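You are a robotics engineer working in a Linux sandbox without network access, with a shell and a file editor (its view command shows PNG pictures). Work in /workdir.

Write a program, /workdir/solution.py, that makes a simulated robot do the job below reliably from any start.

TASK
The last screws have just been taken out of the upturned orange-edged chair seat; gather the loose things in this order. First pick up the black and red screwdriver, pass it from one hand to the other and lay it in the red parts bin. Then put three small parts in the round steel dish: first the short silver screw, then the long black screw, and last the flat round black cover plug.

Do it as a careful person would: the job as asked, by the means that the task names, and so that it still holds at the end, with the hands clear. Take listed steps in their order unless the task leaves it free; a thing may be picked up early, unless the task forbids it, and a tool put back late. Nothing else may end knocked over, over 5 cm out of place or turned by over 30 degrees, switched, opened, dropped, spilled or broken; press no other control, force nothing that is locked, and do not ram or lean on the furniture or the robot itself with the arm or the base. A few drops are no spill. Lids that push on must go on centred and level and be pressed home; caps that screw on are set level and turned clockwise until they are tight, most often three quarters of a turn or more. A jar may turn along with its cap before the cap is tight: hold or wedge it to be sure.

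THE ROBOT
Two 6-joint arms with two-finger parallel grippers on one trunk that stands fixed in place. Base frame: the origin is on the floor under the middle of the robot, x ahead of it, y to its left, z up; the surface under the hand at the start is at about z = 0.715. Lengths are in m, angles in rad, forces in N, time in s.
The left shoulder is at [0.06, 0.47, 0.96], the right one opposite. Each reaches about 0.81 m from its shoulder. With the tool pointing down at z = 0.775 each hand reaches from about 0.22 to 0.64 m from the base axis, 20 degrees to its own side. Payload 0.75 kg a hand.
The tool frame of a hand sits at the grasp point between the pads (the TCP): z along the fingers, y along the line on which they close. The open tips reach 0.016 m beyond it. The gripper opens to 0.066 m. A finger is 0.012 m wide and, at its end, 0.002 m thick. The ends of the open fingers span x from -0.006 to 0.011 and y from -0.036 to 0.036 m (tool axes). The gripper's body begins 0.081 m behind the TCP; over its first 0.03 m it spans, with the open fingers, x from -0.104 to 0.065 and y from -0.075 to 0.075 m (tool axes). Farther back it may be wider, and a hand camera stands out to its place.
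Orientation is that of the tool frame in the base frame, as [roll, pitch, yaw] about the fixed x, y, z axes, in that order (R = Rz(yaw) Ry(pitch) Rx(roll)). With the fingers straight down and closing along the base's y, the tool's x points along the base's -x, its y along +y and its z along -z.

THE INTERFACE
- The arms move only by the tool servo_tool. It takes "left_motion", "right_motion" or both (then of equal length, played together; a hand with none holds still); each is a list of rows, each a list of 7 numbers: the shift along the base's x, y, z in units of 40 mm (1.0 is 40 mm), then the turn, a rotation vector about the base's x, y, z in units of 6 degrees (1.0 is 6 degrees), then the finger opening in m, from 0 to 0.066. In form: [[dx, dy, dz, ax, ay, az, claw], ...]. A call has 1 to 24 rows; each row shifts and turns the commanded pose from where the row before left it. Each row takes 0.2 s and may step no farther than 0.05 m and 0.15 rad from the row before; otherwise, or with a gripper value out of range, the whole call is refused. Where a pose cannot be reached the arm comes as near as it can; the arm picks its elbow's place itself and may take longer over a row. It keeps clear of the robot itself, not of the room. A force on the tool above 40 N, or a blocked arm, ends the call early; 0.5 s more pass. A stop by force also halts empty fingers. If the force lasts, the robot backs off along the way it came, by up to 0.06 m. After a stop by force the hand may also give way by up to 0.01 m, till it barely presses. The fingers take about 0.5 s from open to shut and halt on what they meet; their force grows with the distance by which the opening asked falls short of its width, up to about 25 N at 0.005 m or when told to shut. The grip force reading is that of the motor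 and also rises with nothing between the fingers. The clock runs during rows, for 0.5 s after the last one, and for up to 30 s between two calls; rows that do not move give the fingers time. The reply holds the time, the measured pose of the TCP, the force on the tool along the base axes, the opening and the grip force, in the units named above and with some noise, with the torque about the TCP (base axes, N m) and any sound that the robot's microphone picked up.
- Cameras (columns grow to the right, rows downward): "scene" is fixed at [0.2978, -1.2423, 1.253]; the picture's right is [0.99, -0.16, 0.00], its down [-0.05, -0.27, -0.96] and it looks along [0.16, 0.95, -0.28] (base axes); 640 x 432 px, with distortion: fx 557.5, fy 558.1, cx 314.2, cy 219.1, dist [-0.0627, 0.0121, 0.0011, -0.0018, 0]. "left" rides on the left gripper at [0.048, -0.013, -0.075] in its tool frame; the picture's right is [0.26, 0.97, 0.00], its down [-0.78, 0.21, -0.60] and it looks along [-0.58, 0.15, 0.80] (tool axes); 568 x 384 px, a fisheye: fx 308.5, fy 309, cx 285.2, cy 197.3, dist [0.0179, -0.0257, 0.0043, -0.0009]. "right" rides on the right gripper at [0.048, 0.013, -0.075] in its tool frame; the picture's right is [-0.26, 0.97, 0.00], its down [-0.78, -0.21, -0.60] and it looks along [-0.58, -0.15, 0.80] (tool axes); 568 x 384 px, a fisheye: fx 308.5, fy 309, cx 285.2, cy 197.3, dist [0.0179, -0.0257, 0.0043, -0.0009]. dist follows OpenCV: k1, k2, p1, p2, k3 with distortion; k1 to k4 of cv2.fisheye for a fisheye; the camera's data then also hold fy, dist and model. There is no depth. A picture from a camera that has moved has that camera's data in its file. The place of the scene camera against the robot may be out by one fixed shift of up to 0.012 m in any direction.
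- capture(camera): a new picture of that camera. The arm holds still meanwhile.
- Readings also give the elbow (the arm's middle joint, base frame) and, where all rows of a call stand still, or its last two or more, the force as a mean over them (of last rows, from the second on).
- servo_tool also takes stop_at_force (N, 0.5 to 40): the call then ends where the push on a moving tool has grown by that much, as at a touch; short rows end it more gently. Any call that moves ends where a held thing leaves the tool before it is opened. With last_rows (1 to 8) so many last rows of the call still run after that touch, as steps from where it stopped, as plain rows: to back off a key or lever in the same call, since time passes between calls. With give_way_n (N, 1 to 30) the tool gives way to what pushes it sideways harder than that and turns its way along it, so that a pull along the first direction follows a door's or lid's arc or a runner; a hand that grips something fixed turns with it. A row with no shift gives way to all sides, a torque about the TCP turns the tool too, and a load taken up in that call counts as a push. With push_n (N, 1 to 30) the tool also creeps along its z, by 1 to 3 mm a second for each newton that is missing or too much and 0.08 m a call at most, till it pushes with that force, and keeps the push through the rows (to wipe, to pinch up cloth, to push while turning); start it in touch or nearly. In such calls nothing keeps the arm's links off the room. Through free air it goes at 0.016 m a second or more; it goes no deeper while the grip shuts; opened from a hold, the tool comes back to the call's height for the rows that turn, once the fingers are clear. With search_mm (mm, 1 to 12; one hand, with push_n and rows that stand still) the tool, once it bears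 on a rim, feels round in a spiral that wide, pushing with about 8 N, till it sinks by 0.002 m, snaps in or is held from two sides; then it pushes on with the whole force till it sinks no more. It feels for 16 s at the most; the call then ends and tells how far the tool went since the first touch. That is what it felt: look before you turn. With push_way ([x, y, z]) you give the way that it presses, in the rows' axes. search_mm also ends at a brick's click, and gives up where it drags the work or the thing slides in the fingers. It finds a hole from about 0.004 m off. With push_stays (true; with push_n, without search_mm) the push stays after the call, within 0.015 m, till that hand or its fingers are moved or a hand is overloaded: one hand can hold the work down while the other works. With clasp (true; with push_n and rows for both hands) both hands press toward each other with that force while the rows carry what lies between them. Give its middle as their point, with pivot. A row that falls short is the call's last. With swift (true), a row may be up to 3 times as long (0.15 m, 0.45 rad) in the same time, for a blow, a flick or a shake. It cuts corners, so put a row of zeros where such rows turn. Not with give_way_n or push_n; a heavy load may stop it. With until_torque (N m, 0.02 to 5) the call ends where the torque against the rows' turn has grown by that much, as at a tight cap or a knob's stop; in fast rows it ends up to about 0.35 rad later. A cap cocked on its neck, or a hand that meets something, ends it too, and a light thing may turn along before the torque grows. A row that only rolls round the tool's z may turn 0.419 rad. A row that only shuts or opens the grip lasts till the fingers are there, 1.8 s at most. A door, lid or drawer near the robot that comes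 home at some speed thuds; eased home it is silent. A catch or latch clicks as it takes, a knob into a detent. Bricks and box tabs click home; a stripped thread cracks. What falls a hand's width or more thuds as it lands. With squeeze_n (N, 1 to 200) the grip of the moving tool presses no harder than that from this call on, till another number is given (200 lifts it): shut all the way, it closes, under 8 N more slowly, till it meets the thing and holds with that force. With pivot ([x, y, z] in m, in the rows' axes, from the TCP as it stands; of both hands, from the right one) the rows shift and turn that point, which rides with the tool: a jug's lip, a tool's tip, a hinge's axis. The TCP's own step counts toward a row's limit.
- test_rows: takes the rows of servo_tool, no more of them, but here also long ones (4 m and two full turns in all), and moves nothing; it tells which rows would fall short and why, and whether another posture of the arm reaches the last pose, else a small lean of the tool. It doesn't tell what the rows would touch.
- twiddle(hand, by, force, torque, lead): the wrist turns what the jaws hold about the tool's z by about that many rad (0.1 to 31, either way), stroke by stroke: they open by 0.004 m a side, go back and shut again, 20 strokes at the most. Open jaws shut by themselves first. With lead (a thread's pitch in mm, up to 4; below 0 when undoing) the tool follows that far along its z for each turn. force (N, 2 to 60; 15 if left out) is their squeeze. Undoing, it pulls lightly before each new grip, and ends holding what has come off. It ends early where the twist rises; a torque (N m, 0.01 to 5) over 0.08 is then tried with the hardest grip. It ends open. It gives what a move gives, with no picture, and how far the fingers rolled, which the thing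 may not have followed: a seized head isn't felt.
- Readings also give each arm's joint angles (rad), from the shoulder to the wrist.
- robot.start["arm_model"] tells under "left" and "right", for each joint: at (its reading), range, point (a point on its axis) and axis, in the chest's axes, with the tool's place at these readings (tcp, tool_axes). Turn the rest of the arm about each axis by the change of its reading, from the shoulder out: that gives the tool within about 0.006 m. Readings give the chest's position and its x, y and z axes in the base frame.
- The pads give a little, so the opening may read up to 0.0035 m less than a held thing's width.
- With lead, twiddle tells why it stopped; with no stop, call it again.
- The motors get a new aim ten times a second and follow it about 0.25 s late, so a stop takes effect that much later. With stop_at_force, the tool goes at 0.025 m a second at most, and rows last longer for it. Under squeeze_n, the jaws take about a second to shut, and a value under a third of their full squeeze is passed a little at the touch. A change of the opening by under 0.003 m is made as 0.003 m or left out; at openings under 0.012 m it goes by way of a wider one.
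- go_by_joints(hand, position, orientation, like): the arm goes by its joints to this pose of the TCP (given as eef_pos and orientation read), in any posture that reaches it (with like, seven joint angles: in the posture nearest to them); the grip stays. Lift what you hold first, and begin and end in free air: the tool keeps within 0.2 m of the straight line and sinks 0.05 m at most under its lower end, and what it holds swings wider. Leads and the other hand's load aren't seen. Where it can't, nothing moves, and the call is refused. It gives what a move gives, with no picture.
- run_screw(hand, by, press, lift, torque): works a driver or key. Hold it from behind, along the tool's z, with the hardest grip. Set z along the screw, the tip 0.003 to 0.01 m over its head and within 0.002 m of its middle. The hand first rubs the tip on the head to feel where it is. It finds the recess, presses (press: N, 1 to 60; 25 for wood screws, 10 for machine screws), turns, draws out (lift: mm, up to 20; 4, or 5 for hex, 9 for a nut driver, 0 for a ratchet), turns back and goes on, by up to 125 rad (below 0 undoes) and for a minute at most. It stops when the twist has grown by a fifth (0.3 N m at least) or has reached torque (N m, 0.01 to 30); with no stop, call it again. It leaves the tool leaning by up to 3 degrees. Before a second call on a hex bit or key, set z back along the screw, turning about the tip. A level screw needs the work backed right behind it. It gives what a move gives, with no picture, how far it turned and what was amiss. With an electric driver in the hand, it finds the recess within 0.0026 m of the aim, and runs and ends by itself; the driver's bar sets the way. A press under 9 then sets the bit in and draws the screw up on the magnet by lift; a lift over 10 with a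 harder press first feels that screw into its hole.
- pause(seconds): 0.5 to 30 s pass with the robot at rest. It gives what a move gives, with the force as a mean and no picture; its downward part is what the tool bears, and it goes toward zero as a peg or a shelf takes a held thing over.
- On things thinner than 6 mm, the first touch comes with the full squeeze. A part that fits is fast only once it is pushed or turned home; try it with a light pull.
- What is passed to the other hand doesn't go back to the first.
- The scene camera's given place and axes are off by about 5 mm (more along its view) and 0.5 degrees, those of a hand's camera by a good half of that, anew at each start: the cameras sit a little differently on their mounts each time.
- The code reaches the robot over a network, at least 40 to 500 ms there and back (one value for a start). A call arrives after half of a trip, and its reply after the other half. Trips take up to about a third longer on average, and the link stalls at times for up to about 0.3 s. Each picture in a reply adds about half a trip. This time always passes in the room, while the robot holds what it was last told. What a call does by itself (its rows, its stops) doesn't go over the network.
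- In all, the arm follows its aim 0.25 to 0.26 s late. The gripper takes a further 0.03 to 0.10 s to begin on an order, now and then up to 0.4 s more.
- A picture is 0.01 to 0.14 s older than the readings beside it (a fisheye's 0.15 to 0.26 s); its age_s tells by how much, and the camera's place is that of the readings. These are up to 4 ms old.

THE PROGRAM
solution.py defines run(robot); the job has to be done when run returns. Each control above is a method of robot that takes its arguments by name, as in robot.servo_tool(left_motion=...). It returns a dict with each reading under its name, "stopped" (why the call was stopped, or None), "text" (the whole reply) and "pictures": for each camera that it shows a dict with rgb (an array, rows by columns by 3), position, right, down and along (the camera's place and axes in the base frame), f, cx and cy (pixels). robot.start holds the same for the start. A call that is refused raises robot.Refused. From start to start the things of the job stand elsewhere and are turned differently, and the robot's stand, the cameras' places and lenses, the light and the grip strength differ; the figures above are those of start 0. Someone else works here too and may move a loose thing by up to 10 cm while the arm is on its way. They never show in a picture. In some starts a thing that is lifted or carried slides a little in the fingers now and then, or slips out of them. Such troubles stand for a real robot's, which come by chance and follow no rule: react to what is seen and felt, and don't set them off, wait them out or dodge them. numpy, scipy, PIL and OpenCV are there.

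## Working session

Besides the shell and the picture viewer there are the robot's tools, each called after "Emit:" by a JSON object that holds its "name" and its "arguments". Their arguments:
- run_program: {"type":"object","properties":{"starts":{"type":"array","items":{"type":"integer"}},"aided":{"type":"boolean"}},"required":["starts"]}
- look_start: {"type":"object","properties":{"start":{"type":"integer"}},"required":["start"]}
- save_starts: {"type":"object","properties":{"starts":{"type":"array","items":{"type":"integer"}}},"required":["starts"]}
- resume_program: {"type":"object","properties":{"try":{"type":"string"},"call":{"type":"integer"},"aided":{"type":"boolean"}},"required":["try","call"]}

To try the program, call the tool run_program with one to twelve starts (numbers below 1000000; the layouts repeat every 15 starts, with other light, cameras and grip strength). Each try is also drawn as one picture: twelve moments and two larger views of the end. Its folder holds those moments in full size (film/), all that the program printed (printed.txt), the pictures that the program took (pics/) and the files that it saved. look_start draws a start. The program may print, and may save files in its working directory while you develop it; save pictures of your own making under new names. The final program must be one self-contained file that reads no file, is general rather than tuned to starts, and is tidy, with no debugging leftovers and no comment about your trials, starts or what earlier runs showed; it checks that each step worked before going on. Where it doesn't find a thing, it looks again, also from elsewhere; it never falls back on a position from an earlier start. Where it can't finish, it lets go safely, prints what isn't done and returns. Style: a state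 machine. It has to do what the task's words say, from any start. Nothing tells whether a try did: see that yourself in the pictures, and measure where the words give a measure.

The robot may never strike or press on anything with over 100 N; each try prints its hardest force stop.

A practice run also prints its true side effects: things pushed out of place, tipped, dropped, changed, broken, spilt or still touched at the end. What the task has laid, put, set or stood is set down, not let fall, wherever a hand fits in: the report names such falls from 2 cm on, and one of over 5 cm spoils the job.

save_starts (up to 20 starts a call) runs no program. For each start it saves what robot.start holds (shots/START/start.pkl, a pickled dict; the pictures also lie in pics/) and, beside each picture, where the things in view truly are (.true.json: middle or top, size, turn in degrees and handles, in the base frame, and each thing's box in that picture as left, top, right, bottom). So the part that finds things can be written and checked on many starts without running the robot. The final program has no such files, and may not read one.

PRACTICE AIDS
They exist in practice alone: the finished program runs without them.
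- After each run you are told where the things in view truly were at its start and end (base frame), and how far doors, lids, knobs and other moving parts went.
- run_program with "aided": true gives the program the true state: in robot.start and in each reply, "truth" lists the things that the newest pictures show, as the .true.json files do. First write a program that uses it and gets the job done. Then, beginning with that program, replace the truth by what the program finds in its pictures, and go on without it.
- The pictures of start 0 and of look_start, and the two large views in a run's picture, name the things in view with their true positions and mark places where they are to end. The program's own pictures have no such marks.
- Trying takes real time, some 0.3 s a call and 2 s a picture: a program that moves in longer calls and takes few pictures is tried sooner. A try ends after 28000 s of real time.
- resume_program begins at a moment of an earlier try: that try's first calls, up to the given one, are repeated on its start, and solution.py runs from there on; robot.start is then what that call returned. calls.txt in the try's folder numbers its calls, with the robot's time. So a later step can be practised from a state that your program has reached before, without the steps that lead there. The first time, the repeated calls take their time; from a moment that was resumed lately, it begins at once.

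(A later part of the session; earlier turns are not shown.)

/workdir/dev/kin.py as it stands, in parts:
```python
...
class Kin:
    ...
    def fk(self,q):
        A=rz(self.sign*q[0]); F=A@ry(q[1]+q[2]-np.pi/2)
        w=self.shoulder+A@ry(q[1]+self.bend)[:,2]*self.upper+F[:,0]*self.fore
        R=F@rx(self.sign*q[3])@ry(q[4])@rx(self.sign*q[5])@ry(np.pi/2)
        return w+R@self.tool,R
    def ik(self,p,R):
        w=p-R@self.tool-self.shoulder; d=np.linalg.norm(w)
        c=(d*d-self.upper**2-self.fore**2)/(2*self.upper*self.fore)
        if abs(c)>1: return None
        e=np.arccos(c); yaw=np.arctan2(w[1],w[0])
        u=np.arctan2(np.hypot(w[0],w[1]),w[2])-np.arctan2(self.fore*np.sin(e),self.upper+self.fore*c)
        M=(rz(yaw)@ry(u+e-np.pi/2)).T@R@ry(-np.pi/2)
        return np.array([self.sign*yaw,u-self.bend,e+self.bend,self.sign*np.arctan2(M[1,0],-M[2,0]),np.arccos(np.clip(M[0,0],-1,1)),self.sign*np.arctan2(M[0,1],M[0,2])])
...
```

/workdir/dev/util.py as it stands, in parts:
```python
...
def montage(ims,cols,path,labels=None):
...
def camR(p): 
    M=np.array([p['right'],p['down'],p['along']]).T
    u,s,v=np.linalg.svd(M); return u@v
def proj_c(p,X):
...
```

```bash
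cd /workdir; cat > dev/e2.py <<'E'
import sys; sys.path.insert(0,'dev')
from kin import *; import pickle
np.set_printoptions(precision=2,suppress=True,linewidth=200)
def jac(k,q):
    p,R=k.fk(q); J=np.zeros((6,6))
    for i in range(6):
        d=np.zeros(6); d[i]=1e-6; a,B=k.fk(q+d); J[:3,i]=(a-p)/1e-6; J[3:,i]=Rot.from_matrix(B@R.T).as_rotvec()/1e-6
    return J
for s in (9,14):
 L=pickle.load(open(f'runs/005_start{s}/log.pkl','rb'))
 for h in ('left','right'):
  k=Kin(L[0][1],h); pq=None; E=[];T=[];D=[];Q=[]
  for t,r,c in L:
    if t!='go_'+h: continue
    q=k.ik(np.array(r[h+'_eef_pos']),Rot.from_euler('xyz',r[h+'_orientation']).as_matrix()); qc=k.ik(*c[h])
    tau=jac(k,q).T@np.r_[r[h+'_contact_force'],r[h+'_ft_torque']]
    if pq is not None:
        E.append(q-qc);T.append(tau);D.append(qc-pq);Q.append(q)
        if s==9 and h=='left' and len(E)<60: print('dcmd',np.round(1000*(qc-pq)).astype(int),'e',np.round(1000*(q-qc)).astype(int),tau)
    pq=qc
  E,T,D,Q=map(np.array,(E,T,D,Q))
  for j in range(6):
    A=np.c_[np.ones(len(E)),T[:,j]]; c=np.linalg.lstsq(A,E[:,j]*1000,rcond=None)[0]
    print(s,h,j,c,np.std(A@c-E[:,j]*1000).round(1),np.std(E[:,j]*1000).round(1))
E
python3 dev/e2.py
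```

```text
dcmd [ 156  758 -706   40   -2 -961] e [ -9 -18  33   7 -11  -5] [-0.73  2.78  6.8  -0.49  4.58  0.02]
dcmd [ 139  212 -455    8  414 1045] e [ -3 -10  20  -7 -10  -9] [-0.46  4.38  7.31 -0.29  6.13 -0.07]
dcmd [ 302 -365  609 -262 -715  939] e [  1  44 -12 -11  11   2] [ 0.44 -0.89 -6.39 -0.31 -4.77 -0.  ]
dcmd [ -167    65  -235    66   593 -1566] e [ -2 -14  29   4 -16  -3] [-0.64  2.95  6.64  0.19  4.37  0.09]
dcmd [-372   48  -34  321 -568 1019] e [  7  -6  11 -18   9   8] [ 1.69  2.46  6.63  0.02  5.45 -0.09]
dcmd [ 391 -198  441 -128 -141 -974] e [-5 34 -3  3  2 -2] [-0.32 -0.47 -5.82  0.19 -4.03  0.13]
dcmd [-274  325 -756   27  629  769] e [  6 -22  47 -11 -24  -3] [ 0.94  4.56  7.53  0.03  6.15 -0.04]
dcmd [   8 -108  415  127 -367 -925] e [ -2  29  18   3 -13   2] [-1.15 -1.89 -7.24  0.08 -5.58 -0.02]
dcmd [  51 -517  616 -122 -222  900] e [-3 29 -6 -8  5  4] [-0.79 -0.21 -5.49 -0.03 -3.52  0.03]
dcmd [ 133  475 -307  124 -478 -367] e [ -2 -18  34 -12  -7  10] [ 0.09  0.66  5.25 -0.22  3.46 -0.01]
dcmd [ -60   96 -300 -189  770  226] e [  3 -23  46  -4 -23   2] [ 0.86  2.92  7.16  0.37  4.82 -0.04]
dcmd [  54 -536  647  -81 -260 -629] e [-6 32 -7  9  1 -8] [ 0.   -0.47 -5.64 -0.05 -3.53  0.04]
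dcmd [-320  560 -877  360  -59 -278] e [ -5  -7  26   8  -5 -15] [ 2.11  1.69  4.86 -0.04  4.31 -0.07]
dcmd [ 311   42  174 -565  -67  291] e [ -8  -8   7  13  -7 -17] [-0.59 -4.41 -3.69 -0.41 -1.27  0.06]
dcmd [ -33 -318  391  391  171 -427] e [ -2  24  12  11 -10  -4] [-0.75 -0.41 -5.88 -0.07 -4.61 -0.03]
dcmd [  83  365 -684  134  348  610] e [ -3 -15  39  -2 -23  -6] [ 1.65  4.22  7.67 -0.35  6.28 -0.04]
dcmd [-142 -264  545 -581 -566 -429] e [ -2  31   8  23  -2 -19] [ 1.52 -0.59 -6.03 -0.02 -4.34  0.15]
dcmd [ -65 -201  203  551  -76  502] e [ 4 34  1 -7 -2  3] [-0.32  0.8  -5.03  0.09 -3.64 -0.11]
dcmd [ 280  483 -670  -14  469   62] e [ -2 -29  61  -3 -33  -3] [ 0.55  3.36  7.4  -0.39  5.88  0.  ]
dcmd [-242   18 -115  -43 -182 -722] e [ 3 -3 17 11 -6 -2] [1.45 3.21 6.72 0.14 5.93 0.09]
dcmd [  53 -406  779  -91  145  323] e [ -5  24   8   4 -13  -4] [-0.42 -0.39 -5.86 -0.09 -4.55 -0.04]
dcmd [-140   30   66    8 -488 1241] e [  7  -5  -1 -20   6  17] [ 0.07 -1.76 -0.22  0.01  0.42 -0.05]
dcmd [ 227   51 -259  -82  373 -649] e [ -1 -13  30  -9 -18   7] [-0.    2.6   6.66  0.19  4.06  0.1 ]
dcmd [  0  18  37   0 -55   0] e [  2 -14  12  -8  -7   6] [-0.21 -3.23 -2.88  0.04 -0.73  0.02]
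dcmd [  0   5   8   0 -13   0] e [  3 -12   8  -8  -5   6] [-0.24 -3.23 -2.96  0.05 -0.81  0.06]
dcmd [ 0  2  3  0 -5  0] e [  3 -13  13  -8  -8   6] [-0.29 -3.17 -2.77  0.03 -0.7   0.04]
dcmd [ 0 -4 -7  0 11  0] e [  4  -8  19 -11 -17   9] [ 0.13 -0.6   0.27  0.16  0.23  0.03]
dcmd [ 0 -4 -7  0 11  0] e [  4  -2  22 -10 -11   9] [-0.34  2.6   5.79 -0.03  3.32  0.  ]
dcmd [ 0 -4 -7  0 11  0] e [  4   1  23 -10 -13   9] [-0.12  2.4   5.59  0.03  3.23  0.  ]
dcmd [ 0 -4 -7  0 11  0] e [  4   4  22 -10 -13   8] [-0.31  2.86  5.57 -0.02  3.03  0.01]
dcmd [ 0 -4 -7  0 11  0] e [  4   8  21 -10 -14   9] [ 0.56  3.1   5.42  0.24  2.83 -0.01]
dcmd [ 0 -3 -8  0 11  0] e [  4  11  15 -10  -7   9] [0.7  2.95 4.93 0.29 2.55 0.02]
dcmd [  0   3   8   0 -11   0] e [  4   8   8 -10  -3   9] [-0.   -1.19 -2.6   0.02 -1.39  0.02]
dcmd [  0   4   7   0 -11   0] e [  4   5   3 -10  -4   9] [ 0.11 -2.21 -3.71  0.08 -1.84  0.05]
dcmd [  0   4   7   0 -11   0] e [  4   0   7 -10  -5   9] [ 0.53 -2.17 -3.38  0.24 -1.59  0.03]
dcmd [  0   4   7   0 -11   0] e [  4  -3   5 -10  -4   9] [-0.15 -2.82 -3.43 -0.04 -1.37  0.01]
dcmd [  0   4   7   0 -11   0] e [  4  -7   7 -11  -5   9] [-0.15 -3.41 -3.38 -0.03 -1.06 -0.  ]
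dcmd [  0   4   7   0 -11   0] e [  4 -11   7 -11  -2   9] [-0.36 -2.73 -2.34 -0.06 -0.49  0.04]
dcmd [ -5   7 -12   1   5  -5] e [  7 -11  19 -11  -7  11] [0.83 0.63 3.47 0.34 2.49 0.05]
dcmd [ -5   7 -12   1   5  -5] e [  6 -17  31  -7 -14   8] [ 0.16  0.89  3.36 -0.04  2.38 -0.02]
dcmd [ -5   7 -12   1   5  -5] e [  4 -18  36  -7 -19   6] [ 0.57  1.71  6.13  0.09  4.07 -0.03]
dcmd [ -4   7 -13   1   6  -5] e [  6 -16  34  -7 -20   7] [ 0.41  1.77  6.27  0.09  4.07 -0.  ]
dcmd [ -4   7 -13   1   6  -5] e [  6 -13  33  -7 -21   8] [ 0.44  1.91  6.43  0.05  4.19 -0.02]
dcmd [ 4 -7 13 -1 -6  5] e [  1  -5  19  -4 -15   1] [ 0.05 -0.41  1.22 -0.08  1.14 -0.05]
dcmd [ 4 -7 13 -1 -6  5] e [  0   1  12  -4 -12   2] [-0.22 -2.47 -4.01 -0.15 -1.99 -0.08]
dcmd [ 5 -7 12 -1 -5  5] e [-2  9  7 -4 -6  0] [-0.37 -1.76 -4.55 -0.13 -2.71 -0.02]
dcmd [ 5 -7 12 -1 -5  5] e [-2 15  9 -2 -9 -1] [-0.4  -1.78 -5.16 -0.05 -3.13  0.01]
dcmd [ 5 -7 12 -1 -5  5] e [ -2  21  15  -2 -12   0] [-0.47 -0.67 -5.04 -0.06 -3.48  0.02]
dcmd [-4 -8 15  1 -6 -4] e [ 2 30 10 -2 -9  5] [-0.   -0.92 -6.16  0.08 -4.25  0.05]
dcmd [-4 -8 14  1 -6 -4] e [ 3 31 10 -3 -9  5] [ 0.84 -0.14 -5.86  0.31 -4.28 -0.  ]
dcmd [-4 -8 14  1 -6 -4] e [  4  26  15  -3 -12   6] [ 0.87 -0.7  -6.18  0.28 -4.26  0.01]
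dcmd [-4 -8 14  1 -6 -4] e [  4  27  17  -5 -12   5] [ 0.03 -0.68 -6.28 -0.03 -4.34  0.01]
dcmd [  4   8 -14  -1   6   4] e [  0  18  31  -4 -18   1] [0.22 3.84 3.15 0.08 0.67 0.02]
dcmd [  4   8 -14  -1   6   4] e [ -2  11  25  -2 -14  -1] [-0.44  2.71  3.83 -0.15  1.67 -0.02]
dcmd [  4   8 -14  -1   6   4] e [ -2   3  28  -2 -15   1] [-0.35  3.1   4.93 -0.11  2.37 -0.04]
dcmd [  4   8 -15  -1   6   4] e [ -2  -6  30  -2 -16   1] [-0.63  2.56  5.78 -0.11  3.28  0.01]
dcmd [0 0 0 0 0 0] e [ -1  -6  27  -2 -16   1] [0.07 1.87 4.2  0.1  2.35 0.02]
dcmd [-824 -767  703    0  239    0] e [ 4 10 -9 -7  8  1] [-0.08  0.09 -2.63 -0.13 -2.16 -0.07]
dcmd [0 0 0 0 0 0] e [ 5  9 -7 -8  8  5] [ 0.18 -0.06 -3.52  0.05 -2.36 -0.02]
9 left 0 [1.01 1.76] 3.6 3.8
9 left 1 [ 4.21 -1.97] 16.8 17.4
9 left 2 [15.16  2.22] 9.6 14.9
9 left 3 [-4.53 -8.77] 7.3 7.4
9 left 4 [-7.87 -1.33] 8.0 9.3
9 left 5 [  2.8  -10.27] 6.8 6.8
9 right 0 [-1.98  2.35] 2.6 2.9
9 right 1 [7.55 0.34] 15.4 15.4
9 right 2 [18.6   1.65] 7.1 10.1
9 right 3 [9.66 5.78] 4.8 4.9
9 right 4 [-8.54 -0.89] 7.2 7.7
9 right 5 [-6.   71.35] 4.2 4.7
14 left 0 [1.94 1.87] 3.3 3.5
14 left 1 [12.62 -3.21] 16.2 17.5
14 left 2 [15.34  1.83] 9.6 13.6
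14 left 3 [-7.45 -3.85] 6.8 6.8
14 left 4 [-7.77 -1.21] 7.1 8.4
14 left 5 [  0.23 -45.  ] 5.4 5.6
14 right 0 [-0.97  1.57] 3.2 3.3
14 right 1 [ 3.73 -0.1 ] 15.2 15.2
14 right 2 [17.1   1.94] 7.7 11.1
14 right 3 [ 6.19 -5.29] 8.3 8.3
14 right 4 [-7.33 -1.33] 6.1 7.1
14 right 5 [-2.96 -4.43] 8.4 8.4
```

```bash
cd /workdir; cat >> dev/util.py <<'E'
def rays_c(p,U):
    U=np.atleast_2d(U).astype(float); x=(U[:,0]-p['cx'])/p['f']; y=(U[:,1]-p['cy'])/p['fy']; d=p['dist']
    td=np.hypot(x,y)+1e-12; t=td.copy()
    for _ in range(12): t=td/(1+d[0]*t**2+d[1]*t**4+d[2]*t**6+d[3]*t**8)
    return np.c_[x/td*np.sin(t),y/td*np.sin(t),np.cos(t)]
def on_plane(p,U,z):
    D=rays_c(p,U)@camR(p).T; return p['position']+D*((z-p['position'][2])/D[:,2])[:,None]
E
python3 -c "
import sys; sys.path.insert(0,'dev')
from util import *
ims=[]
for s in (9,14):
  L=pickle.load(open(f'runs/005_start{s}/log.pkl','rb'))
  for h in ('left','right'):
    I=[r['pictures'][h]['rgb'] for t,r,c in L if t=='cap' and h in r['pictures']]
    ims+=[np.mean(I[:22],0).astype(np.uint8),I[3],I[26-2]]
  T={}
  for t,r,c in L:
    for th in r['truth']: T[th['name']]=th
  print({k:v['centre'] for k,v in T.items()})
montage(ims,3,'dev/m.png')
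"
```

```text
{'cross-head screwdriver': [0.616, 0.071, 0.808], 'parts bin': [0.603, -0.369, 0.777], 'short screw': [0.45, 0.003, 0.802], 'parts dish': [0.4, -0.338, 0.727], 'long screw': [0.469, -0.117, 0.8], 'cover plug': [0.284, -0.248, 0.719], 'front left wheel pair': [0.4, 0.918, 0.964], 'castor': [0.423, 0.934, 0.965], 'front right castor hole': [0.637, 0.903, 0.981], 'washer': [0.35, -0.447, 0.716], 'chair seat': [0.634, 0.013, 0.763], 'front left armrest hole': [0.408, 0.119, 0.787], 'front left plate hole': [0.498, 0.081, 0.787], 'back left armrest hole': [0.572, 0.175, 0.787], 'front right plate hole': [0.498, -0.055, 0.787], 'front right armrest hole': [0.408, -0.093, 0.787], 'back right armrest hole': [0.572, -0.149, 0.787], 'back right plate hole': [0.718, -0.055, 0.787], 'seat plate': [0.645, -0.635, 0.746], 'tilt tension knob': [0.697, -0.635, 0.764]}
{'cross-head screwdriver': [0.616, 0.143, 0.808], 'parts bin': [0.606, -0.389, 0.777], 'short screw': [0.45, 0.075, 0.802], 'parts dish': [0.383, -0.253, 0.727], 'long screw': [0.469, -0.045, 0.8], 'cover plug': [0.299, -0.134, 0.719], 'front left wheel pair': [0.4, 0.868, 0.964], 'castor': [0.423, 0.883, 0.965], 'front right castor hole': [0.637, 0.853, 0.981], 'front right wheel pair': [0.316, 0.982, 0.964], 'washer': [0.35, -0.375, 0.716], 'front left armrest hole': [0.408, 0.191, 0.787], 'chair seat': [0.634, 0.085, 0.763], 'back left armrest hole': [0.572, 0.247, 0.787], 'front right armrest hole': [0.408, -0.021, 0.787], 'front right plate hole': [0.498, 0.017, 0.787], 'back right armrest hole': [0.572, -0.077, 0.787], 'back right plate hole': [0.718, 0.017, 0.787], 'front left plate hole': [0.498, 0.153, 0.787]}
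```

View /workdir/dev/m.png

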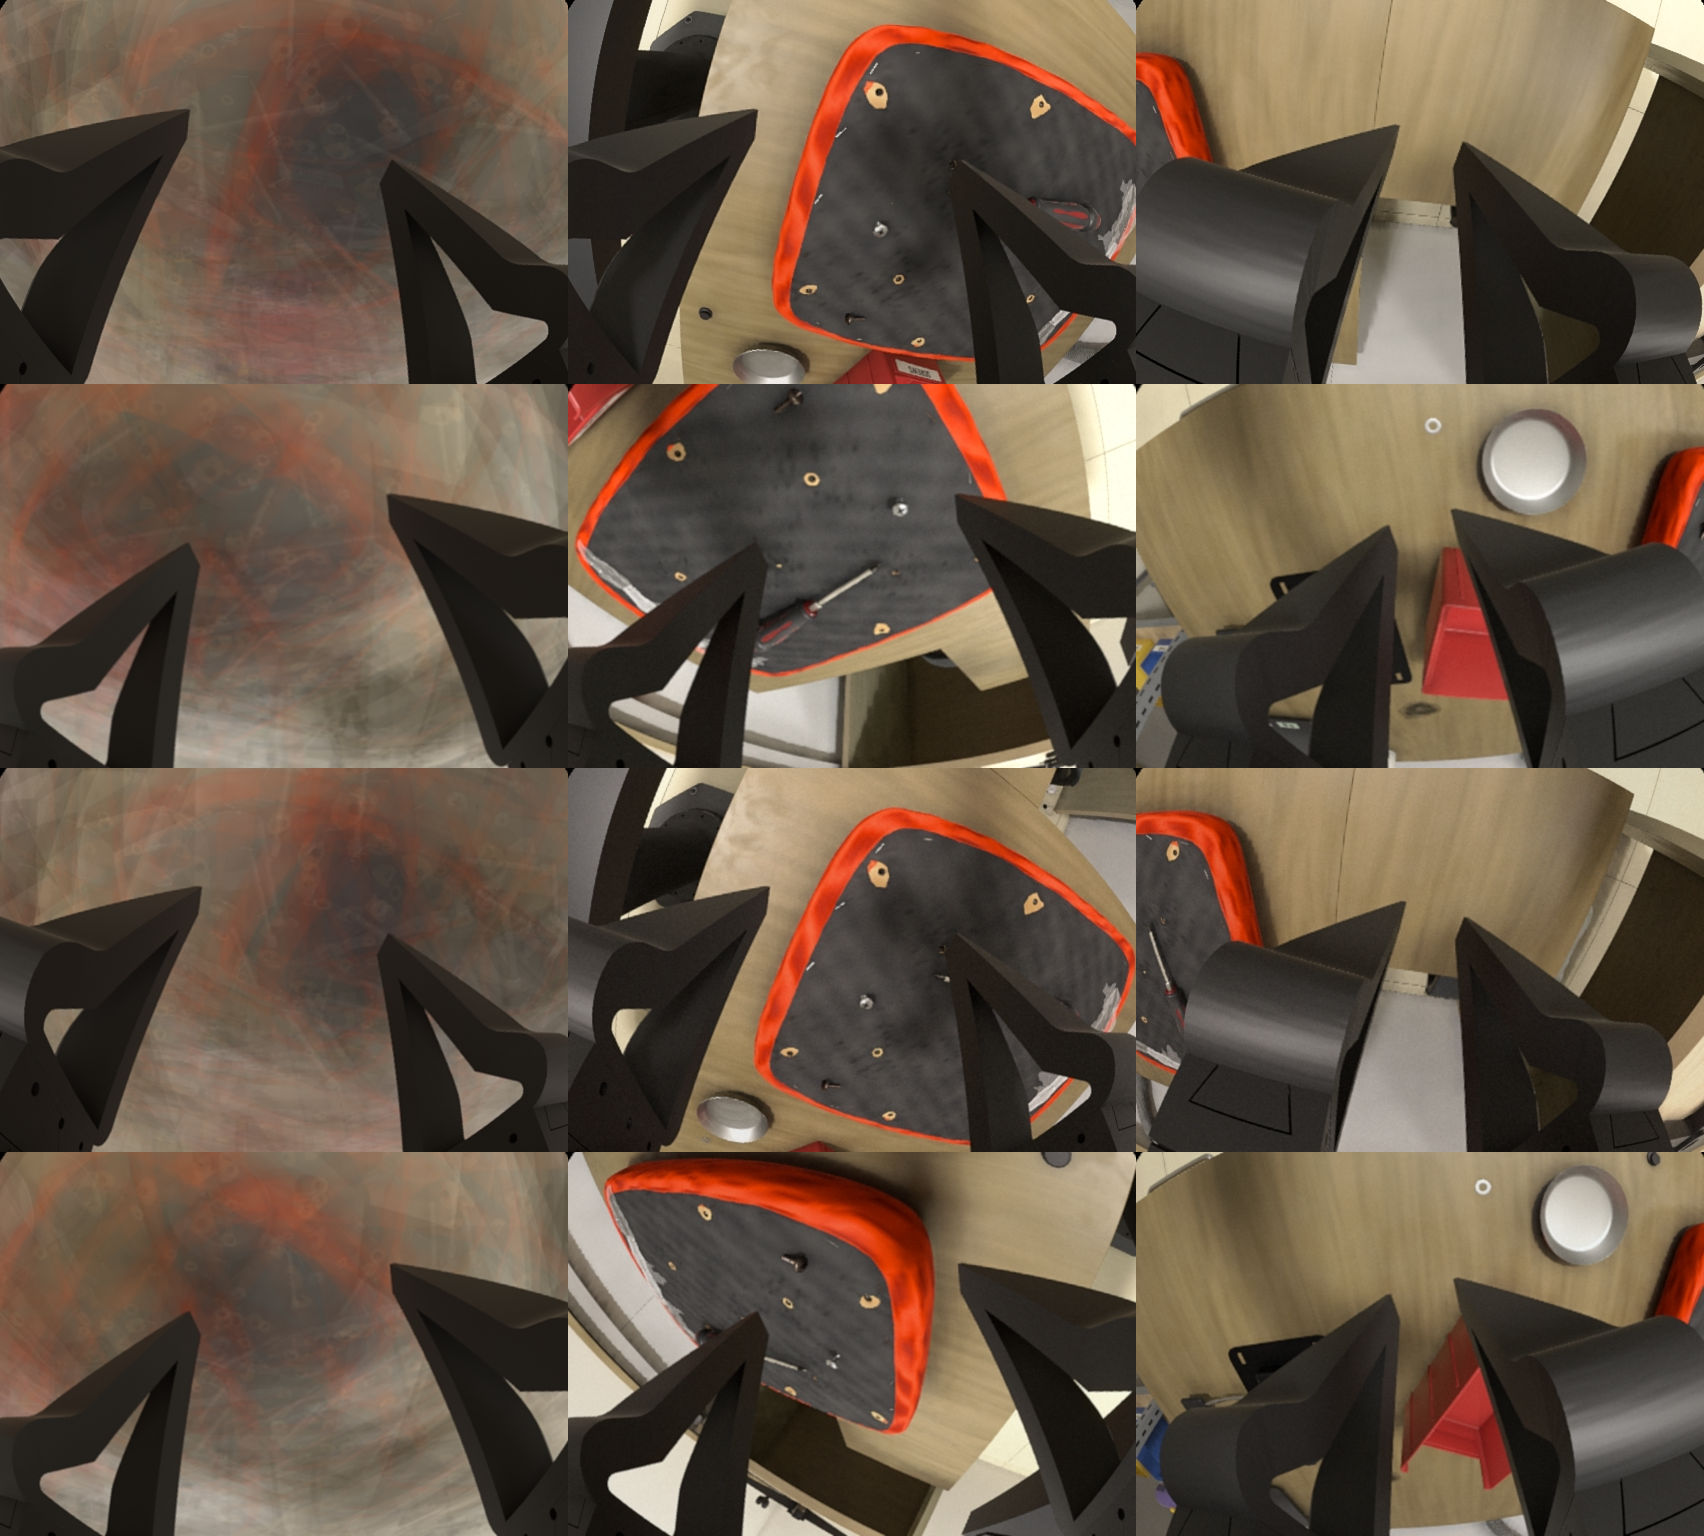

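```bash
cd /workdir; cat > dev/ba0.py <<'E'
import sys; sys.path.insert(0,'dev')
from util import *; from kin import *
from scipy.optimize import least_squares
from scipy.sparse import lil_matrix
np.set_printoptions(precision=2,suppress=True,linewidth=200)
Z=0.795; RES=0.0008
def load(path):
    L=pickle.load(open(path,'rb')); V=[]; T={}
    for h in ('left','right'):
        W=[]
        for t,r,c in L:
            for th in r['truth']: T[th['name']]=th['centre']
            if t.startswith('go'): last=r
            if t=='cap' and h in r['pictures'] and last[h+'_finger_gap']>0.06: W.append(dict(h=h,p=r['pictures'][h],r=last,cmd=c[h]))
        W=W[:-1]
        m=np.percentile([w['p']['rgb'].max(2) for w in W],85,axis=0)>85
        m=cv2.erode(cv2.morphologyEx(m.astype(np.uint8),cv2.MORPH_OPEN,np.ones((9,9))),np.ones((7,7)))
        for w in W: w['m']=m
        V+=W
    return V,T,L
def rect(p,m,o,n=(700,580)):
    gx,gy=np.meshgrid(np.arange(n[0]),np.arange(n[1])); X=np.c_[o[0]+gx.ravel()*RES,o[1]+gy.ravel()*RES,np.full(gx.size,Z)]
    Xc=(X-p['position'])@camR(p)
    U=proj_c(p,Xc).reshape(n[1],n[0],2).astype(np.float32)
    d=np.linalg.norm(Xc,axis=1)
    ok=((Xc[:,2]>0.35*d)&(d*d/(p['position'][2]-Z)<0.65)).reshape(n[1],n[0])
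    return cv2.remap(p['rgb'],U,None,cv2.INTER_CUBIC),cv2.remap(m,U,None,cv2.INTER_NEAREST)*ok.astype(np.uint8)
def solve(path):
    V,T,L=load(path); o=np.array(T['chair seat'][:2])-[0.28,0.232]
    sift=cv2.SIFT_create(contrastThreshold=0.006)
    for v in V:
        im,m=rect(v['p'],v['m'],o)
        inner=np.zeros_like(m); inner[45:-45,50:-50]=1
        m=cv2.erode(m*inner*(im[...,0].astype(int)<im[...,1]*1.6+10).astype(np.uint8),np.ones((9,9)))
        k,d=sift.detectAndCompute(cv2.cvtColor(im,cv2.COLOR_RGB2GRAY),m)
        v['xy']=np.array([q.pt for q in k]).reshape(-1,2)*RES+o; v['d']=d
        v['ray']=(np.c_[v['xy'],np.full(len(k),Z)]-v['p']['position'])@camR(v['p'])
    M=[]; bf=cv2.BFMatcher()
    for i,a in enumerate(V):
        for j,b in enumerate(V[:i]):
            if len(a['xy'])<8 or len(b['xy'])<8: continue
            mm=np.array([(x.queryIdx,x.trainIdx) for x,y in bf.knnMatch(a['d'],b['d'],k=2) if x.distance<0.8*y.distance and np.linalg.norm(a['xy'][x.queryIdx]-b['xy'][x.trainIdx])<0.06])
            if len(mm)<10: continue
            H,inl=cv2.findHomography(a['xy'][mm[:,0]],b['xy'][mm[:,1]],cv2.RANSAC,0.001)
            if H is None or inl.sum()<10: continue
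            mm=mm[inl.ravel()>0]; mm=mm[np.random.permutation(len(mm))[:30]]
            M+=[(i,j,*a['ray'][x],*b['ray'][y]) for x,y in mm]
    M=np.array(M); I=M[:,0].astype(int); J=M[:,1].astype(int)
    C0=np.array([v['p']['position'] for v in V]); R0=np.array([camR(v['p']) for v in V])
    def poses(x): x=x.reshape(-1,6); return C0+x[:,:3],Rot.from_rotvec(x[:,3:]).as_matrix()@R0
    def hit(C,R,i,r):
        D=np.einsum('nij,nj->ni',R[i],r); return (C[i]+D*((Z-C[i,2])/D[:,2])[:,None])[:,:2]
    A=np.zeros((0,6))
    def f(x):
        C,R=poses(x); sc=np.mean(C0[:,2]-Z)/np.mean(C[:,2]-Z)
        return np.r_[((hit(C,R,I,M[:,2:5])-hit(C,R,J,M[:,5:8]))*sc/0.0004).ravel(),(x.reshape(-1,6)/([0.02]*3+[0.2]*3)).ravel(),((hit(C,R,A[:,0].astype(int),A[:,1:4])-A[:,4:])/0.0005).ravel()]
    def gn(x):
        for it in range(12):
            r=f(x); Jm=np.array([(f(x+np.eye(len(x))[k]*1e-6)-r)/1e-6 for k in range(len(x))],np.float32).T
            w=1/(1+(r/(2 if it>3 else 30))**2); x=x-np.linalg.solve((Jm.T*w)@Jm,(Jm.T*w)@r)
        return x
    x=gn(np.zeros(6*len(V)))
    def mosaic(x):
        C,R=poses(x); S=0;N=0
        for v,c,r in zip(V,C,R):
            v['t']=dict(v['p'],position=c,right=r[:,0],down=r[:,1],along=r[:,2]); im,m=rect(v['t'],v['m'],o); S=S+im*m[...,None].astype(float); N=N+m[...,None].astype(float)
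        return (S/(N+1e-6)).astype(np.uint8)
    mo=mosaic(x); g=mo.mean(2); dog=cv2.GaussianBlur(g,(0,0),6)-cv2.GaussianBlur(g,(0,0),2.5); AA=[]
    for n in ('front left armrest hole','front right armrest hole','back left armrest hole','back right armrest hole','front right plate hole'):
        u=((np.array(T[n][:2])-o)/RES).astype(int); w=dog[u[1]-20:u[1]+21,u[0]-20:u[0]+21]; a=np.unravel_index(w.argmax(),w.shape); u=u+[a[1]-20,a[0]-20]
        w=g[u[1]-7:u[1]+8,u[0]-7:u[0]+8]; lab=cv2.connectedComponents((w<(w.min()+w.max())/2).astype(np.uint8),connectivity=4)[1]; yy,xx=np.nonzero(lab==lab[7,7]); xy=(u+[xx.mean()-7,yy.mean()-7])*RES+o
        print(n,(xy-T[n][:2])*1000,len(xx))
        if len(xx)>90: continue
        for i,v in enumerate(V):
            if np.linalg.norm(np.r_[xy,Z]-v['t']['position'])<0.3: AA.append([i,*((np.r_[xy,Z]-v['t']['position'])@camR(v['t'])),*T[n][:2]])
    A=np.array(AA); x=gn(x); r=f(x); print('match rms',np.median(np.abs(r[:2*len(M)]))*0.4,'anchor',np.abs(r[-2*len(A):]).mean()*.5)
    mo=mosaic(x)
    for i,v in enumerate(V): v['n']=int((I==i).sum()+(J==i).sum())
    return V,mo,L[0][1]
if __name__=='__main__':
  for d in sys.argv[1:]:
    V,mo,st=solve(f'runs/{d}/log.pkl'); Image.fromarray(mo).save('dev/m.png'); pickle.dump((V,st),open(f'dev/true_{d}.pkl','wb'))
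    for v in V:
        h=v['h']; Rt=Rot.from_euler('xyz',v['r'][h+'_orientation']).as_matrix(); pt=np.array(v['r'][h+'_eef_pos'])
        dR=camR(v['t'])@camR(v['p']).T; dp=v['t']['position']+dR@(pt-v['p']['position'])-pt; w=np.degrees(Rot.from_matrix(dR).as_rotvec())
        print(h[0],v['n'],'base',np.round(dp*1000,1),w,'tool',np.round(Rt.T@dp*1000,1),Rt.T@w,np.delete(v['r'][h+'_joint angles'],2))
E
time python3 dev/ba0.py 005_start9; python3 dev/ba0.py 005_start14 | head -7
```

```text
front left armrest hole [9.59 2.86] 55
front right armrest hole [-10.64  -2.32] 106
back left armrest hole [ 16.96 -12.56] 61
back right armrest hole [-14.6  -16.89] 52
front right plate hole [-6.34 -8.38] 57
match rms 0.2586960439247345 anchor 0.05917326460429087
l 404 base [ 0.6 -2.2 -6.7] [ 2.49 -1.17 -0.51] tool [-2.1  1.1  6.6] [-1.03  2.57  0.34] [ 0.66  0.7   1.05  0.04  1.45 -0.97]
l 408 base [ 2.8 -0.7 -6. ] [ 2.46 -1.02 -0.14] tool [-3.8  1.6  5.2] [-2.47  0.9  -0.44] [0.81 0.92 0.58 0.04 1.87 0.07]
l 126 base [ 5.6 -2.4 -5.3] [ 1.77 -1.63 -0.41] tool [-4.1 -1.2  6.9] [-1.79 -1.3   1.04] [ 1.11  0.61  1.16 -0.23  1.17  1.03]
l 330 base [ 2.7 -2.  -5.8] [ 2.31 -1.68 -0.11] tool [-3.4  2.3  5.2] [-1.88  2.15 -0.23] [ 0.94  0.61  0.96 -0.14  1.74 -0.55]
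l 218 base [ 4.  -3.5 -6.3] [ 2.41 -0.43 -0.39] tool [-2.5 -1.   7.8] [-2.25 -0.05  1.03] [0.58 0.67 0.91 0.15 1.2  0.48]
l 258 base [ 2.2 -4.  -7.2] [ 2.08 -1.43 -0.83] tool [-2.4  1.1  8.1] [-1.42  1.8   1.34] [ 0.96  0.51  1.34  0.05  1.04 -0.5 ]
l 709 base [ 3.9 -2.3 -5.8] [ 2.49 -0.67  0.1 ] tool [-4.2  0.   6.1] [-2.54  0.44  0.02] [0.7  0.78 0.63 0.06 1.65 0.27]
l 411 base [ 0.8 -3.3 -7.6] [ 2.47 -0.95 -0.63] tool [-1.8  0.7  8.1] [-1.43  2.2   0.73] [ 0.7   0.72  1.02  0.2   1.29 -0.65]
l 164 base [ 3.7 -2.6 -5.7] [ 2.3  -0.97 -0.76] tool [-3.1  0.1  6.5] [-2.28  0.31  1.23] [0.75 0.21 1.61 0.07 1.09 0.25]
l 94 base [ 1.6 -6.  -6.4] [ 2.07 -0.92 -1.28] tool [-1.2 -1.8  8.6] [-1.06  1.19  2.05] [ 0.88  0.63  1.34  0.19  0.6  -0.11]
l 286 base [ 3.9 -1.2 -6.7] [ 2.25 -1.17 -0.72] tool [-3.7  1.7  6.7] [-2.46  0.61  0.73] [0.83 0.72 1.06 0.01 1.35 0.1 ]
l 118 base [ 2.4 -3.4 -6.2] [ 2.27 -1.49 -0.68] tool [-3.2  1.2  6.6] [-1.73  1.93  1.06] [ 0.87  0.24  1.65 -0.06  1.12 -0.53]
l 623 base [ 1.9 -6.1 -7.7] [ 2.18 -0.55 -0.53] tool [-1.2 -1.3  9.8] [-0.58  1.8   1.32] [ 0.55  0.76  0.81  0.3   1.05 -0.82]
l 67 base [ 3.8 -5.2 -6.5] [ 1.7  -1.64 -0.95] tool [-4.1  0.3  8.3] [-1.5   0.98  1.81] [ 0.86  0.81  0.96 -0.26  0.98 -0.53]
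l 291 base [ 0.6 -2.7 -8.2] [ 2.13 -1.38 -0.95] tool [-1.2  0.9  8.5] [-0.85  2.31  1.15] [ 0.83  0.52  1.36  0.13  1.15 -0.94]
l 64 base [  1.2  -5.9 -13.2] [ 2.4  -2.16  0.22] tool [-3.5  2.  14. ] [-2.84  1.56 -0.01] [ 0.92  0.85  0.7   0.25  1.49 -0.33]
l 386 base [ 2.6 -4.5 -5. ] [ 2.11 -1.42 -0.5 ] tool [-4.   0.6  6. ] [-1.13  1.81  1.46] [ 0.78  0.63  1.21 -0.31  0.94 -0.78]
l 582 base [ 2.1 -5.1 -6.5] [ 2.23 -0.81 -0.96] tool [-1.8 -1.   8.3] [-1.45  1.31  1.66] [ 0.72  0.43  1.41  0.21  0.86 -0.25]
l 53 base [ 0.8 -2.4 -6.6] [ 1.97 -1.14 -0.66] tool [-1.   0.9  6.9] [-1.67  1.46  0.82] [ 0.99  0.85  0.8   0.2   1.3  -0.2 ]
l 423 base [ 0.7 -5.5 -7.4] [ 2.39 -1.12 -0.16] tool [-1.9 -1.   9. ] [-0.69  2.3   1.12] [ 0.75  0.9   0.64  0.17  1.15 -0.92]
l 135 base [ 1.5 -2.3 -7.4] [ 2.41 -1.28 -0.88] tool [-2.7  1.7  7.2] [-1.75  2.18  0.63] [ 0.8   0.52  1.41  0.08  1.29 -0.6 ]
l 275 base [ 3.9 -2.5 -5.9] [ 2.02 -0.77 -1.25] tool [-2.3 -0.9  7.1] [-1.64 -0.44  1.83] [0.67 0.52 1.47 0.06 0.82 0.67]
r 380 base [ 2.9 -3.4 -4.4] [-1.94  0.02  2.32] tool [ 0.4 -5.2  3.4] [ 1.38  1.85 -1.95] [ 0.78  0.31  1.63  0.22  1.23 -0.1 ]
r 415 base [ 5.1 -3.6 -4.5] [-2.39 -0.8   1.12] tool [-2.4 -5.4  5. ] [ 1.71 -0.11 -2.16] [ 1.03  0.44  1.3  -0.25  0.94  1.02]
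r 108 base [ 5.5 -5.1 -3.5] [-2.03 -0.75  1.56] tool [-2.6 -6.1  5. ] [ 1.98 -0.2  -1.78] [ 1.01  0.49  1.37 -0.22  1.3   0.67]
r 472 base [ 3.7 -2.  -5.1] [-2.21 -0.21  1.69] tool [ 1.8 -3.8  5.1] [ 0.55  1.83 -2.03] [ 0.8   0.45  1.3   0.03  1.12 -0.39]
r 443 base [ 4.5 -2.8 -4. ] [-2.12 -0.45  1.74] tool [ 1.1 -5.2  3.9] [ 1.    1.61 -2.03] [ 0.94  0.45  1.32  0.01  1.15 -0.14]
r 236 base [ 4.9 -3.1 -3.3] [-2.37 -0.48  0.98] tool [-0.  -5.2  4.2] [ 1.54  1.1  -1.79] [ 0.99  0.9   0.65 -0.2   1.26  0.27]
r 53 base [ 1.5  0.4 -6.8] [-2.15 -0.2   1.69] tool [2.5 0.2 6.6] [-0.59  1.66 -2.09] [ 0.7   0.89  0.83  0.18  0.96 -0.92]
r 47 base [ 6.5 -5.2  6.5] [-3.04  3.3   2.47] tool [ 6.1 -3.4 -8. ] [-3.53  3.4  -1.5 ] [ 0.68  0.58  1.38  0.16  1.49 -1.02]
r 335 base [ 3.2 -3.3 -3.6] [-2.45 -0.04  1.38] tool [-0.5 -4.   4.2] [ 1.93  1.12 -1.72] [ 0.71  0.54  1.24 -0.15  1.3   0.16]
r 155 base [ 2.  -4.2 -1.4] [-2.63 -0.15  1.34] tool [-2.8 -3.1  2.4] [ 2.45 -1.07 -1.27] [ 0.78  0.41  1.31 -0.17  1.59  1.03]
r 492 base [ 2.  -1.7 -5. ] [-2.05  0.1   2.19] tool [ 1.2 -3.4  4.3] [ 0.68  2.09 -2.05] [ 0.6   0.33  1.51  0.25  1.18 -0.43]
r 523 base [ 1.6 -0.4 -5.1] [-2.12  0.16  1.94] tool [ 0.9 -1.9  4.9] [ 0.4   2.05 -1.98] [ 0.54  0.69  1.08  0.21  1.17 -0.56]
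r 253 base [ 3.5 -3.2 -5. ] [-1.9  -0.43  1.71] tool [ 2.1 -5.3  3.9] [ 0.92  1.71 -1.71] [ 0.91  0.72  0.86  0.18  1.37 -0.18]
r 146 base [ 0.7 -0.6 -6.2] [-1.85 -0.35  2.46] tool [ 2.1 -2.6  5.3] [ 0.61  1.87 -2.4 ] [ 0.83  0.56  1.47  0.41  0.79 -0.25]
r 559 base [ 3.4 -2.8 -3.1] [-2.11  0.01  1.43] tool [ 1.  -4.6  2.5] [ 0.93  2.09 -1.1 ] [ 0.8   0.61  0.84  0.13  1.78 -0.32]
r 306 base [ 3.4 -3.1 -5.5] [-2.   -0.6   1.93] tool [ 1.1 -5.1  4.9] [ 1.38  1.33 -2.1 ] [0.93 0.55 1.3  0.09 1.11 0.04]
r 391 base [ 3.8 -3.  -4.9] [-2.55 -0.2   1.36] tool [-2.5 -3.7  5.3] [ 1.91 -0.12 -2.17] [ 0.81  0.39  1.44 -0.16  0.93  1.02]
r 230 base [ 4.8 -2.9 -4.5] [-2.55 -0.48  1.36] tool [-2.9 -3.6  5.6] [ 1.46 -0.34 -2.52] [ 0.85  0.38  1.67 -0.42  0.61  1.35]
r 563 base [ 4.6 -2.1 -4. ] [-2.28 -0.24  1.52] tool [ 1.5 -4.3  4.6] [ 0.53  1.73 -2.08] [ 0.84  0.37  1.37 -0.07  1.07 -0.34]
r 342 base [ 0.8  1.8 -5.5] [-1.87 -0.29  2.37] tool [1.  0.3 5.7] [-1.12  1.3  -2.5 ] [ 0.79  0.41  1.61  0.36  0.67 -1.15]
r 502 base [ 3.6 -4.5 -3.3] [-1.98  0.23  1.89] tool [-2.2 -5.8  2.4] [ 2.12  1.15 -1.33] [0.77 0.41 1.31 0.16 1.63 0.34]
r 278 base [ 1.9  0.7 -5.1] [-2.15 -0.6   1.93] tool [ 2.2 -1.4  4.9] [-0.57  1.98 -2.11] [ 0.9   0.42  1.32  0.34  0.93 -0.81]
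front left armrest hole [-16.4 -16.4] 225
front right armrest hole [ 9.32 -5.72] 185
back left armrest hole [-16.4 -16.4] 225
back right armrest hole [  9.53 -17.81] 169
front right plate hole [  0.35 -15.05] 59
match rms 0.002456839139239004 anchor 23.556096592448
l 357 base [  -5.  -243.2 -181. ] [ 0.04  0.16 -0.03] tool [-241.1   -7.4  183.7] [0.16 0.05 0.03] [ 0.55  0.54  1.32  0.05  1.34 -0.97]
real	0m14.624s
user	0m24.492s
sys	0m0.607s
```

View /workdir/dev/m.png

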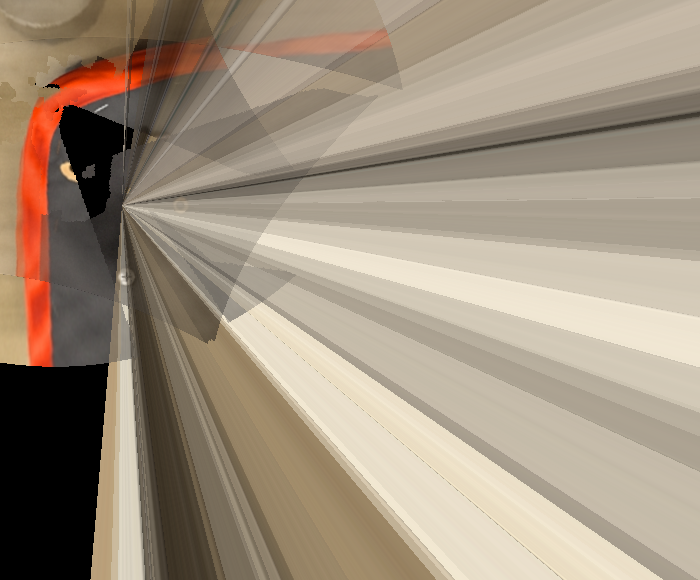

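```bash
cd /workdir; python3 - <<'E'
s=open('dev/ba0.py').read()
s=s.replace("""C,R=poses(x); sc=np.mean(C0[:,2]-Z)/np.mean(C[:,2]-Z)
        return np.r_[((hit(C,R,I,M[:,2:5])-hit(C,R,J,M[:,5:8]))*sc/0.0004).ravel()""","""C,R=poses(x); sc=((C0[I,2]+C0[J,2]-2*Z)/(C[I,2]+C[J,2]-2*Z))[:,None]
        def tr(I,a,J,b):
            X=np.c_[hit(C,R,I,a),np.full(len(I),Z)]-C[J]; X=np.einsum('nji,nj->ni',R[J],X)
            return (X/np.linalg.norm(X,axis=1)[:,None]-b/np.linalg.norm(b,axis=1)[:,None])[:,:2]/0.002
        return np.r_[tr(I,M[:,2:5],J,M[:,5:8]).ravel(),tr(J,M[:,5:8],I,M[:,2:5]).ravel()""")
open('dev/ba0.py','w').write(s)
E
python3 dev/ba0.py 005_start9 | head -6;  python3 dev/ba0.py 005_start14 | head -6
cat > dev/e3.py <<'E'
import sys; sys.path.insert(0,'dev')
from util import *; from kin import *
from scipy.optimize import least_squares
np.set_printoptions(precision=2,suppress=True,linewidth=200)
def grav(k,q):
    def U(q):
        p,R=k.fk(q); w=p-R@k.tool; e=k.upper*np.cos(q[1]+k.bend)
        return 9.81*(0.8*0.7*e+0.75*(0.5*e+0.5*(w[2]-0.96))+0.75*(w[2]+0.08*R[2,2]))
    return np.array([(U(q+1e-5*np.eye(6)[i])-U(q))/1e-5 for i in range(6)])
for d in sys.argv[1:]:
  V,st=pickle.load(open(f'dev/true_{d}.pkl','rb'))
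  for h in ('left','right'):
    k=Kin(st,h); W=[v for v in V if v['h']==h and v['n']>100]
    for v in W:
        v['Rt']=Rot.from_euler('xyz',v['r'][h+'_orientation']).as_matrix(); v['pt']=np.array(v['r'][h+'_eef_pos'])
    mp=np.median([v['Rt'].T@(v['p']['position']-v['pt']) for v in W],0); mR=Rot.from_matrix([v['Rt'].T@camR(v['p']) for v in W]).mean().as_matrix()
    print('settle',np.std([v['Rt'].T@(v['p']['position']-v['pt']) for v in W],0)*1000,mp*1000)
    for v in W:
        Rt=camR(v['p'])@mR.T; v['q']=k.ik(v['p']['position']-Rt@mp,Rt); v['g']=grav(k,v['q'])
    for name,sig in (('joints+mount',[.05]*6+[.003]*3+[.01]*3+[1e-6]*4+[1e-6]*3),('+sag',[.05]*6+[.003]*3+[.01]*3+[.01,.02,.1,.1]+[1e-6]*3),('+sag+base',[.05]*6+[.003]*3+[.01]*3+[.01,.02,.1,.1]+[.01]*3),('+base',[.05]*6+[.003]*3+[.01]*3+[1e-6]*4+[.01]*3)):
        def f(x):
            o=[]
            for v in W:
                p,R=k.fk(v['q']+x[:6]-np.r_[0,x[12:16],0]*v['g'])
                Rc=R@Rot.from_rotvec(x[9:12]).as_matrix()@mR; w=Rot.from_matrix(camR(v['t'])@Rc.T).as_rotvec()
                dc=v['t']['position']-(p+R@(mp+x[6:9])+x[16:19])
                o.append(np.r_[(dc+np.cross(w,Rc[:,2]*0.15))*1000/0.5,np.degrees(w)/0.15])
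            return np.r_[np.ravel(o),x/sig]
        r=least_squares(f,np.zeros(19),x_scale=sig); e=r.fun[:-19].reshape(-1,6)*([.5]*3+[.15]*3); x=r.x
        print(d,h,name,'rms',e.std(0),'dq',np.degrees(x[:6]),'mnt',x[6:9]*1000,np.degrees(x[9:12]),'sag',x[12:16]*1000,x[16:]*1000)
E
python3 dev/e3.py 005_start9 005_start14
```

```text
front left armrest hole [-1.53  5.74] 53
front right armrest hole [-2.5  -0.63] 102
back left armrest hole [2.   5.54] 61
back right armrest hole [-0.26 -1.1 ] 56
front right plate hole [-1.11  1.29] 54
match rms 0.14199317880203288 anchor 0.05893775430861589
front left armrest hole [2.22 2.8 ] 52
front right armrest hole [-3.48  0.06] 109
back left armrest hole [ 3.98 -2.06] 57
back right armrest hole [-6.24 -2.69] 57
front right plate hole [-2.94 -0.51] 53
match rms 0.1425455371134865 anchor 0.10769566309589422
settle [0.2  0.22 0.15] [ 48.51 -12.77 -74.48]
005_start9 left joints+mount rms [0.49 0.61 0.8  0.14 0.11 0.08] dq [ 0.66  0.62 -0.75 -2.29  0.61  0.46] mnt [-3.35 -0.66  4.73] [-0.15  0.39  0.03] sag [-0. -0. -0. -0.] [ 0. -0.  0.]
005_start9 left +sag rms [0.51 0.59 0.7  0.12 0.1  0.09] dq [ 0.66  1.28 -0.73 -2.32  0.61  0.47] mnt [-3.05 -0.74  3.35] [-0.16  0.34  0.03] sag [ -0.99  -0.78 -12.65  -6.57] [ 0. -0.  0.]
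005_start9 left +sag+base rms [0.32 0.35 0.66 0.11 0.08 0.08] dq [ 0.64  0.03  0.55 -2.3   0.77  0.45] mnt [-2.53 -0.97  3.03] [-0.2   0.22  0.03] sag [ 0.14 -3.53 -1.15 -8.26] [ 2.62 -2.78 -3.1 ]
005_start9 left +base rms [0.33 0.35 0.69 0.11 0.09 0.08] dq [ 0.62  0.12 -0.08 -2.28  0.61  0.43] mnt [-2.67 -0.92  4.44] [-0.19  0.26  0.03] sag [-0. -0.  0. -0.] [ 2.11 -2.53 -1.19]
settle [0.31 0.22 0.15] [ 48.01  12.45 -75.44]
005_start9 right joints+mount rms [0.45 0.76 0.72 0.17 0.18 0.06] dq [ 0.23  0.8  -0.97 -1.53  1.59 -1.14] mnt [-1.45 -1.87  2.22] [-0.01 -0.02  0.  ] sag [-0. -0. -0. -0.] [ 0.  0. -0.]
005_start9 right +sag rms [0.47 0.74 0.54 0.17 0.19 0.06] dq [ 0.23  1.43 -1.1  -1.53  1.64 -1.14] mnt [-1.23 -1.86  1.81] [-0.01 -0.05  0.  ] sag [-1.29  0.2  -4.35 -1.52] [0. 0. 0.]
005_start9 right +sag+base rms [0.35 0.32 0.51 0.15 0.17 0.07] dq [ 0.52 -0.26  0.33 -1.48  1.74 -0.89] mnt [-0.44 -1.52  1.85] [ 0.09 -0.09  0.01] sag [ 0.18 -1.99 -2.66 -0.37] [ 5.75  1.83 -3.83]
005_start9 right +base rms [0.35 0.32 0.53 0.15 0.17 0.07] dq [ 0.51 -0.15 -0.04 -1.48  1.71 -0.9 ] mnt [-0.47 -1.54  2.19] [ 0.09 -0.1   0.01] sag [ 0. -0. -0. -0.] [ 5.62  1.74 -3.18]
settle [0.2  0.16 0.12] [ 48.37 -12.63 -74.49]
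005_start14 left joints+mount rms [0.76 1.56 1.14 0.17 0.22 0.17] dq [-0.    0.77 -0.93 -1.18  1.28  1.59] mnt [ 2.38 -3.29 -1.78] [-0.06 -0.09  0.02] sag [-0. -0. -0.  0.] [ 0. -0.  0.]
005_start14 left +sag rms [0.62 1.44 0.89 0.15 0.25 0.14] dq [-0.05  1.72 -0.11 -1.14  1.24  1.51] mnt [ 2.93 -3.56 -3.52] [-0.08 -0.15  0.03] sag [ -1.51  -5.24 -34.74   0.4 ] [ 0. -0.  0.]
005_start14 left +sag+base rms [0.41 0.53 0.83 0.17 0.15 0.09] dq [ 0.17  0.04  1.8  -1.18  0.84  1.75] mnt [ 4.16 -3.6  -2.61] [-0.07 -0.43  0.01] sag [-0.09 -5.88  0.66 -3.05] [ 6.47 -3.15  0.9 ]
005_start14 left +base rms [0.39 0.55 0.95 0.17 0.15 0.09] dq [ 0.16 -0.06  0.81 -1.18  0.71  1.74] mnt [ 3.97 -3.68 -1.83] [-0.06 -0.39  0.01] sag [-0. -0.  0. -0.] [ 6.33 -3.08  1.81]
settle [0.26 0.24 0.19] [ 48.21  12.61 -75.44]
005_start14 right joints+mount rms [0.48 0.6  0.59 0.12 0.12 0.08] dq [-0.63  0.03  0.01  1.15  0.72 -4.9 ] mnt [-1.46 -2.65  4.3 ] [ 0.04  0.13 -0.13] sag [-0.  0. -0.  0.] [ 0.  0. -0.]
005_start14 right +sag rms [0.42 0.58 0.45 0.15 0.12 0.09] dq [-0.62  0.42 -0.4   1.14  0.69 -4.89] mnt [-1.28 -2.69  4.2 ] [ 0.03  0.17 -0.12] sag [-0.77  1.81 -7.32  3.42] [ 0. -0. -0.]
005_start14 right +sag+base rms [0.27 0.25 0.47 0.1  0.14 0.09] dq [-0.22 -0.08 -0.14  1.2   0.9  -4.53] mnt [-1.14 -2.12  3.56] [ 0.15  0.07 -0.13] sag [-0.34  1.47 -3.14 -1.62] [ 4.44 -1.73 -2.42]
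005_start14 right +base rms [0.29 0.26 0.49 0.1  0.13 0.09] dq [-0.23 -0.33  0.22  1.2   0.92 -4.53] mnt [-1.11 -2.11  3.65] [ 0.15  0.05 -0.13] sag [-0.  0. -0.  0.] [ 4.67 -1.43 -2.8 ]
```

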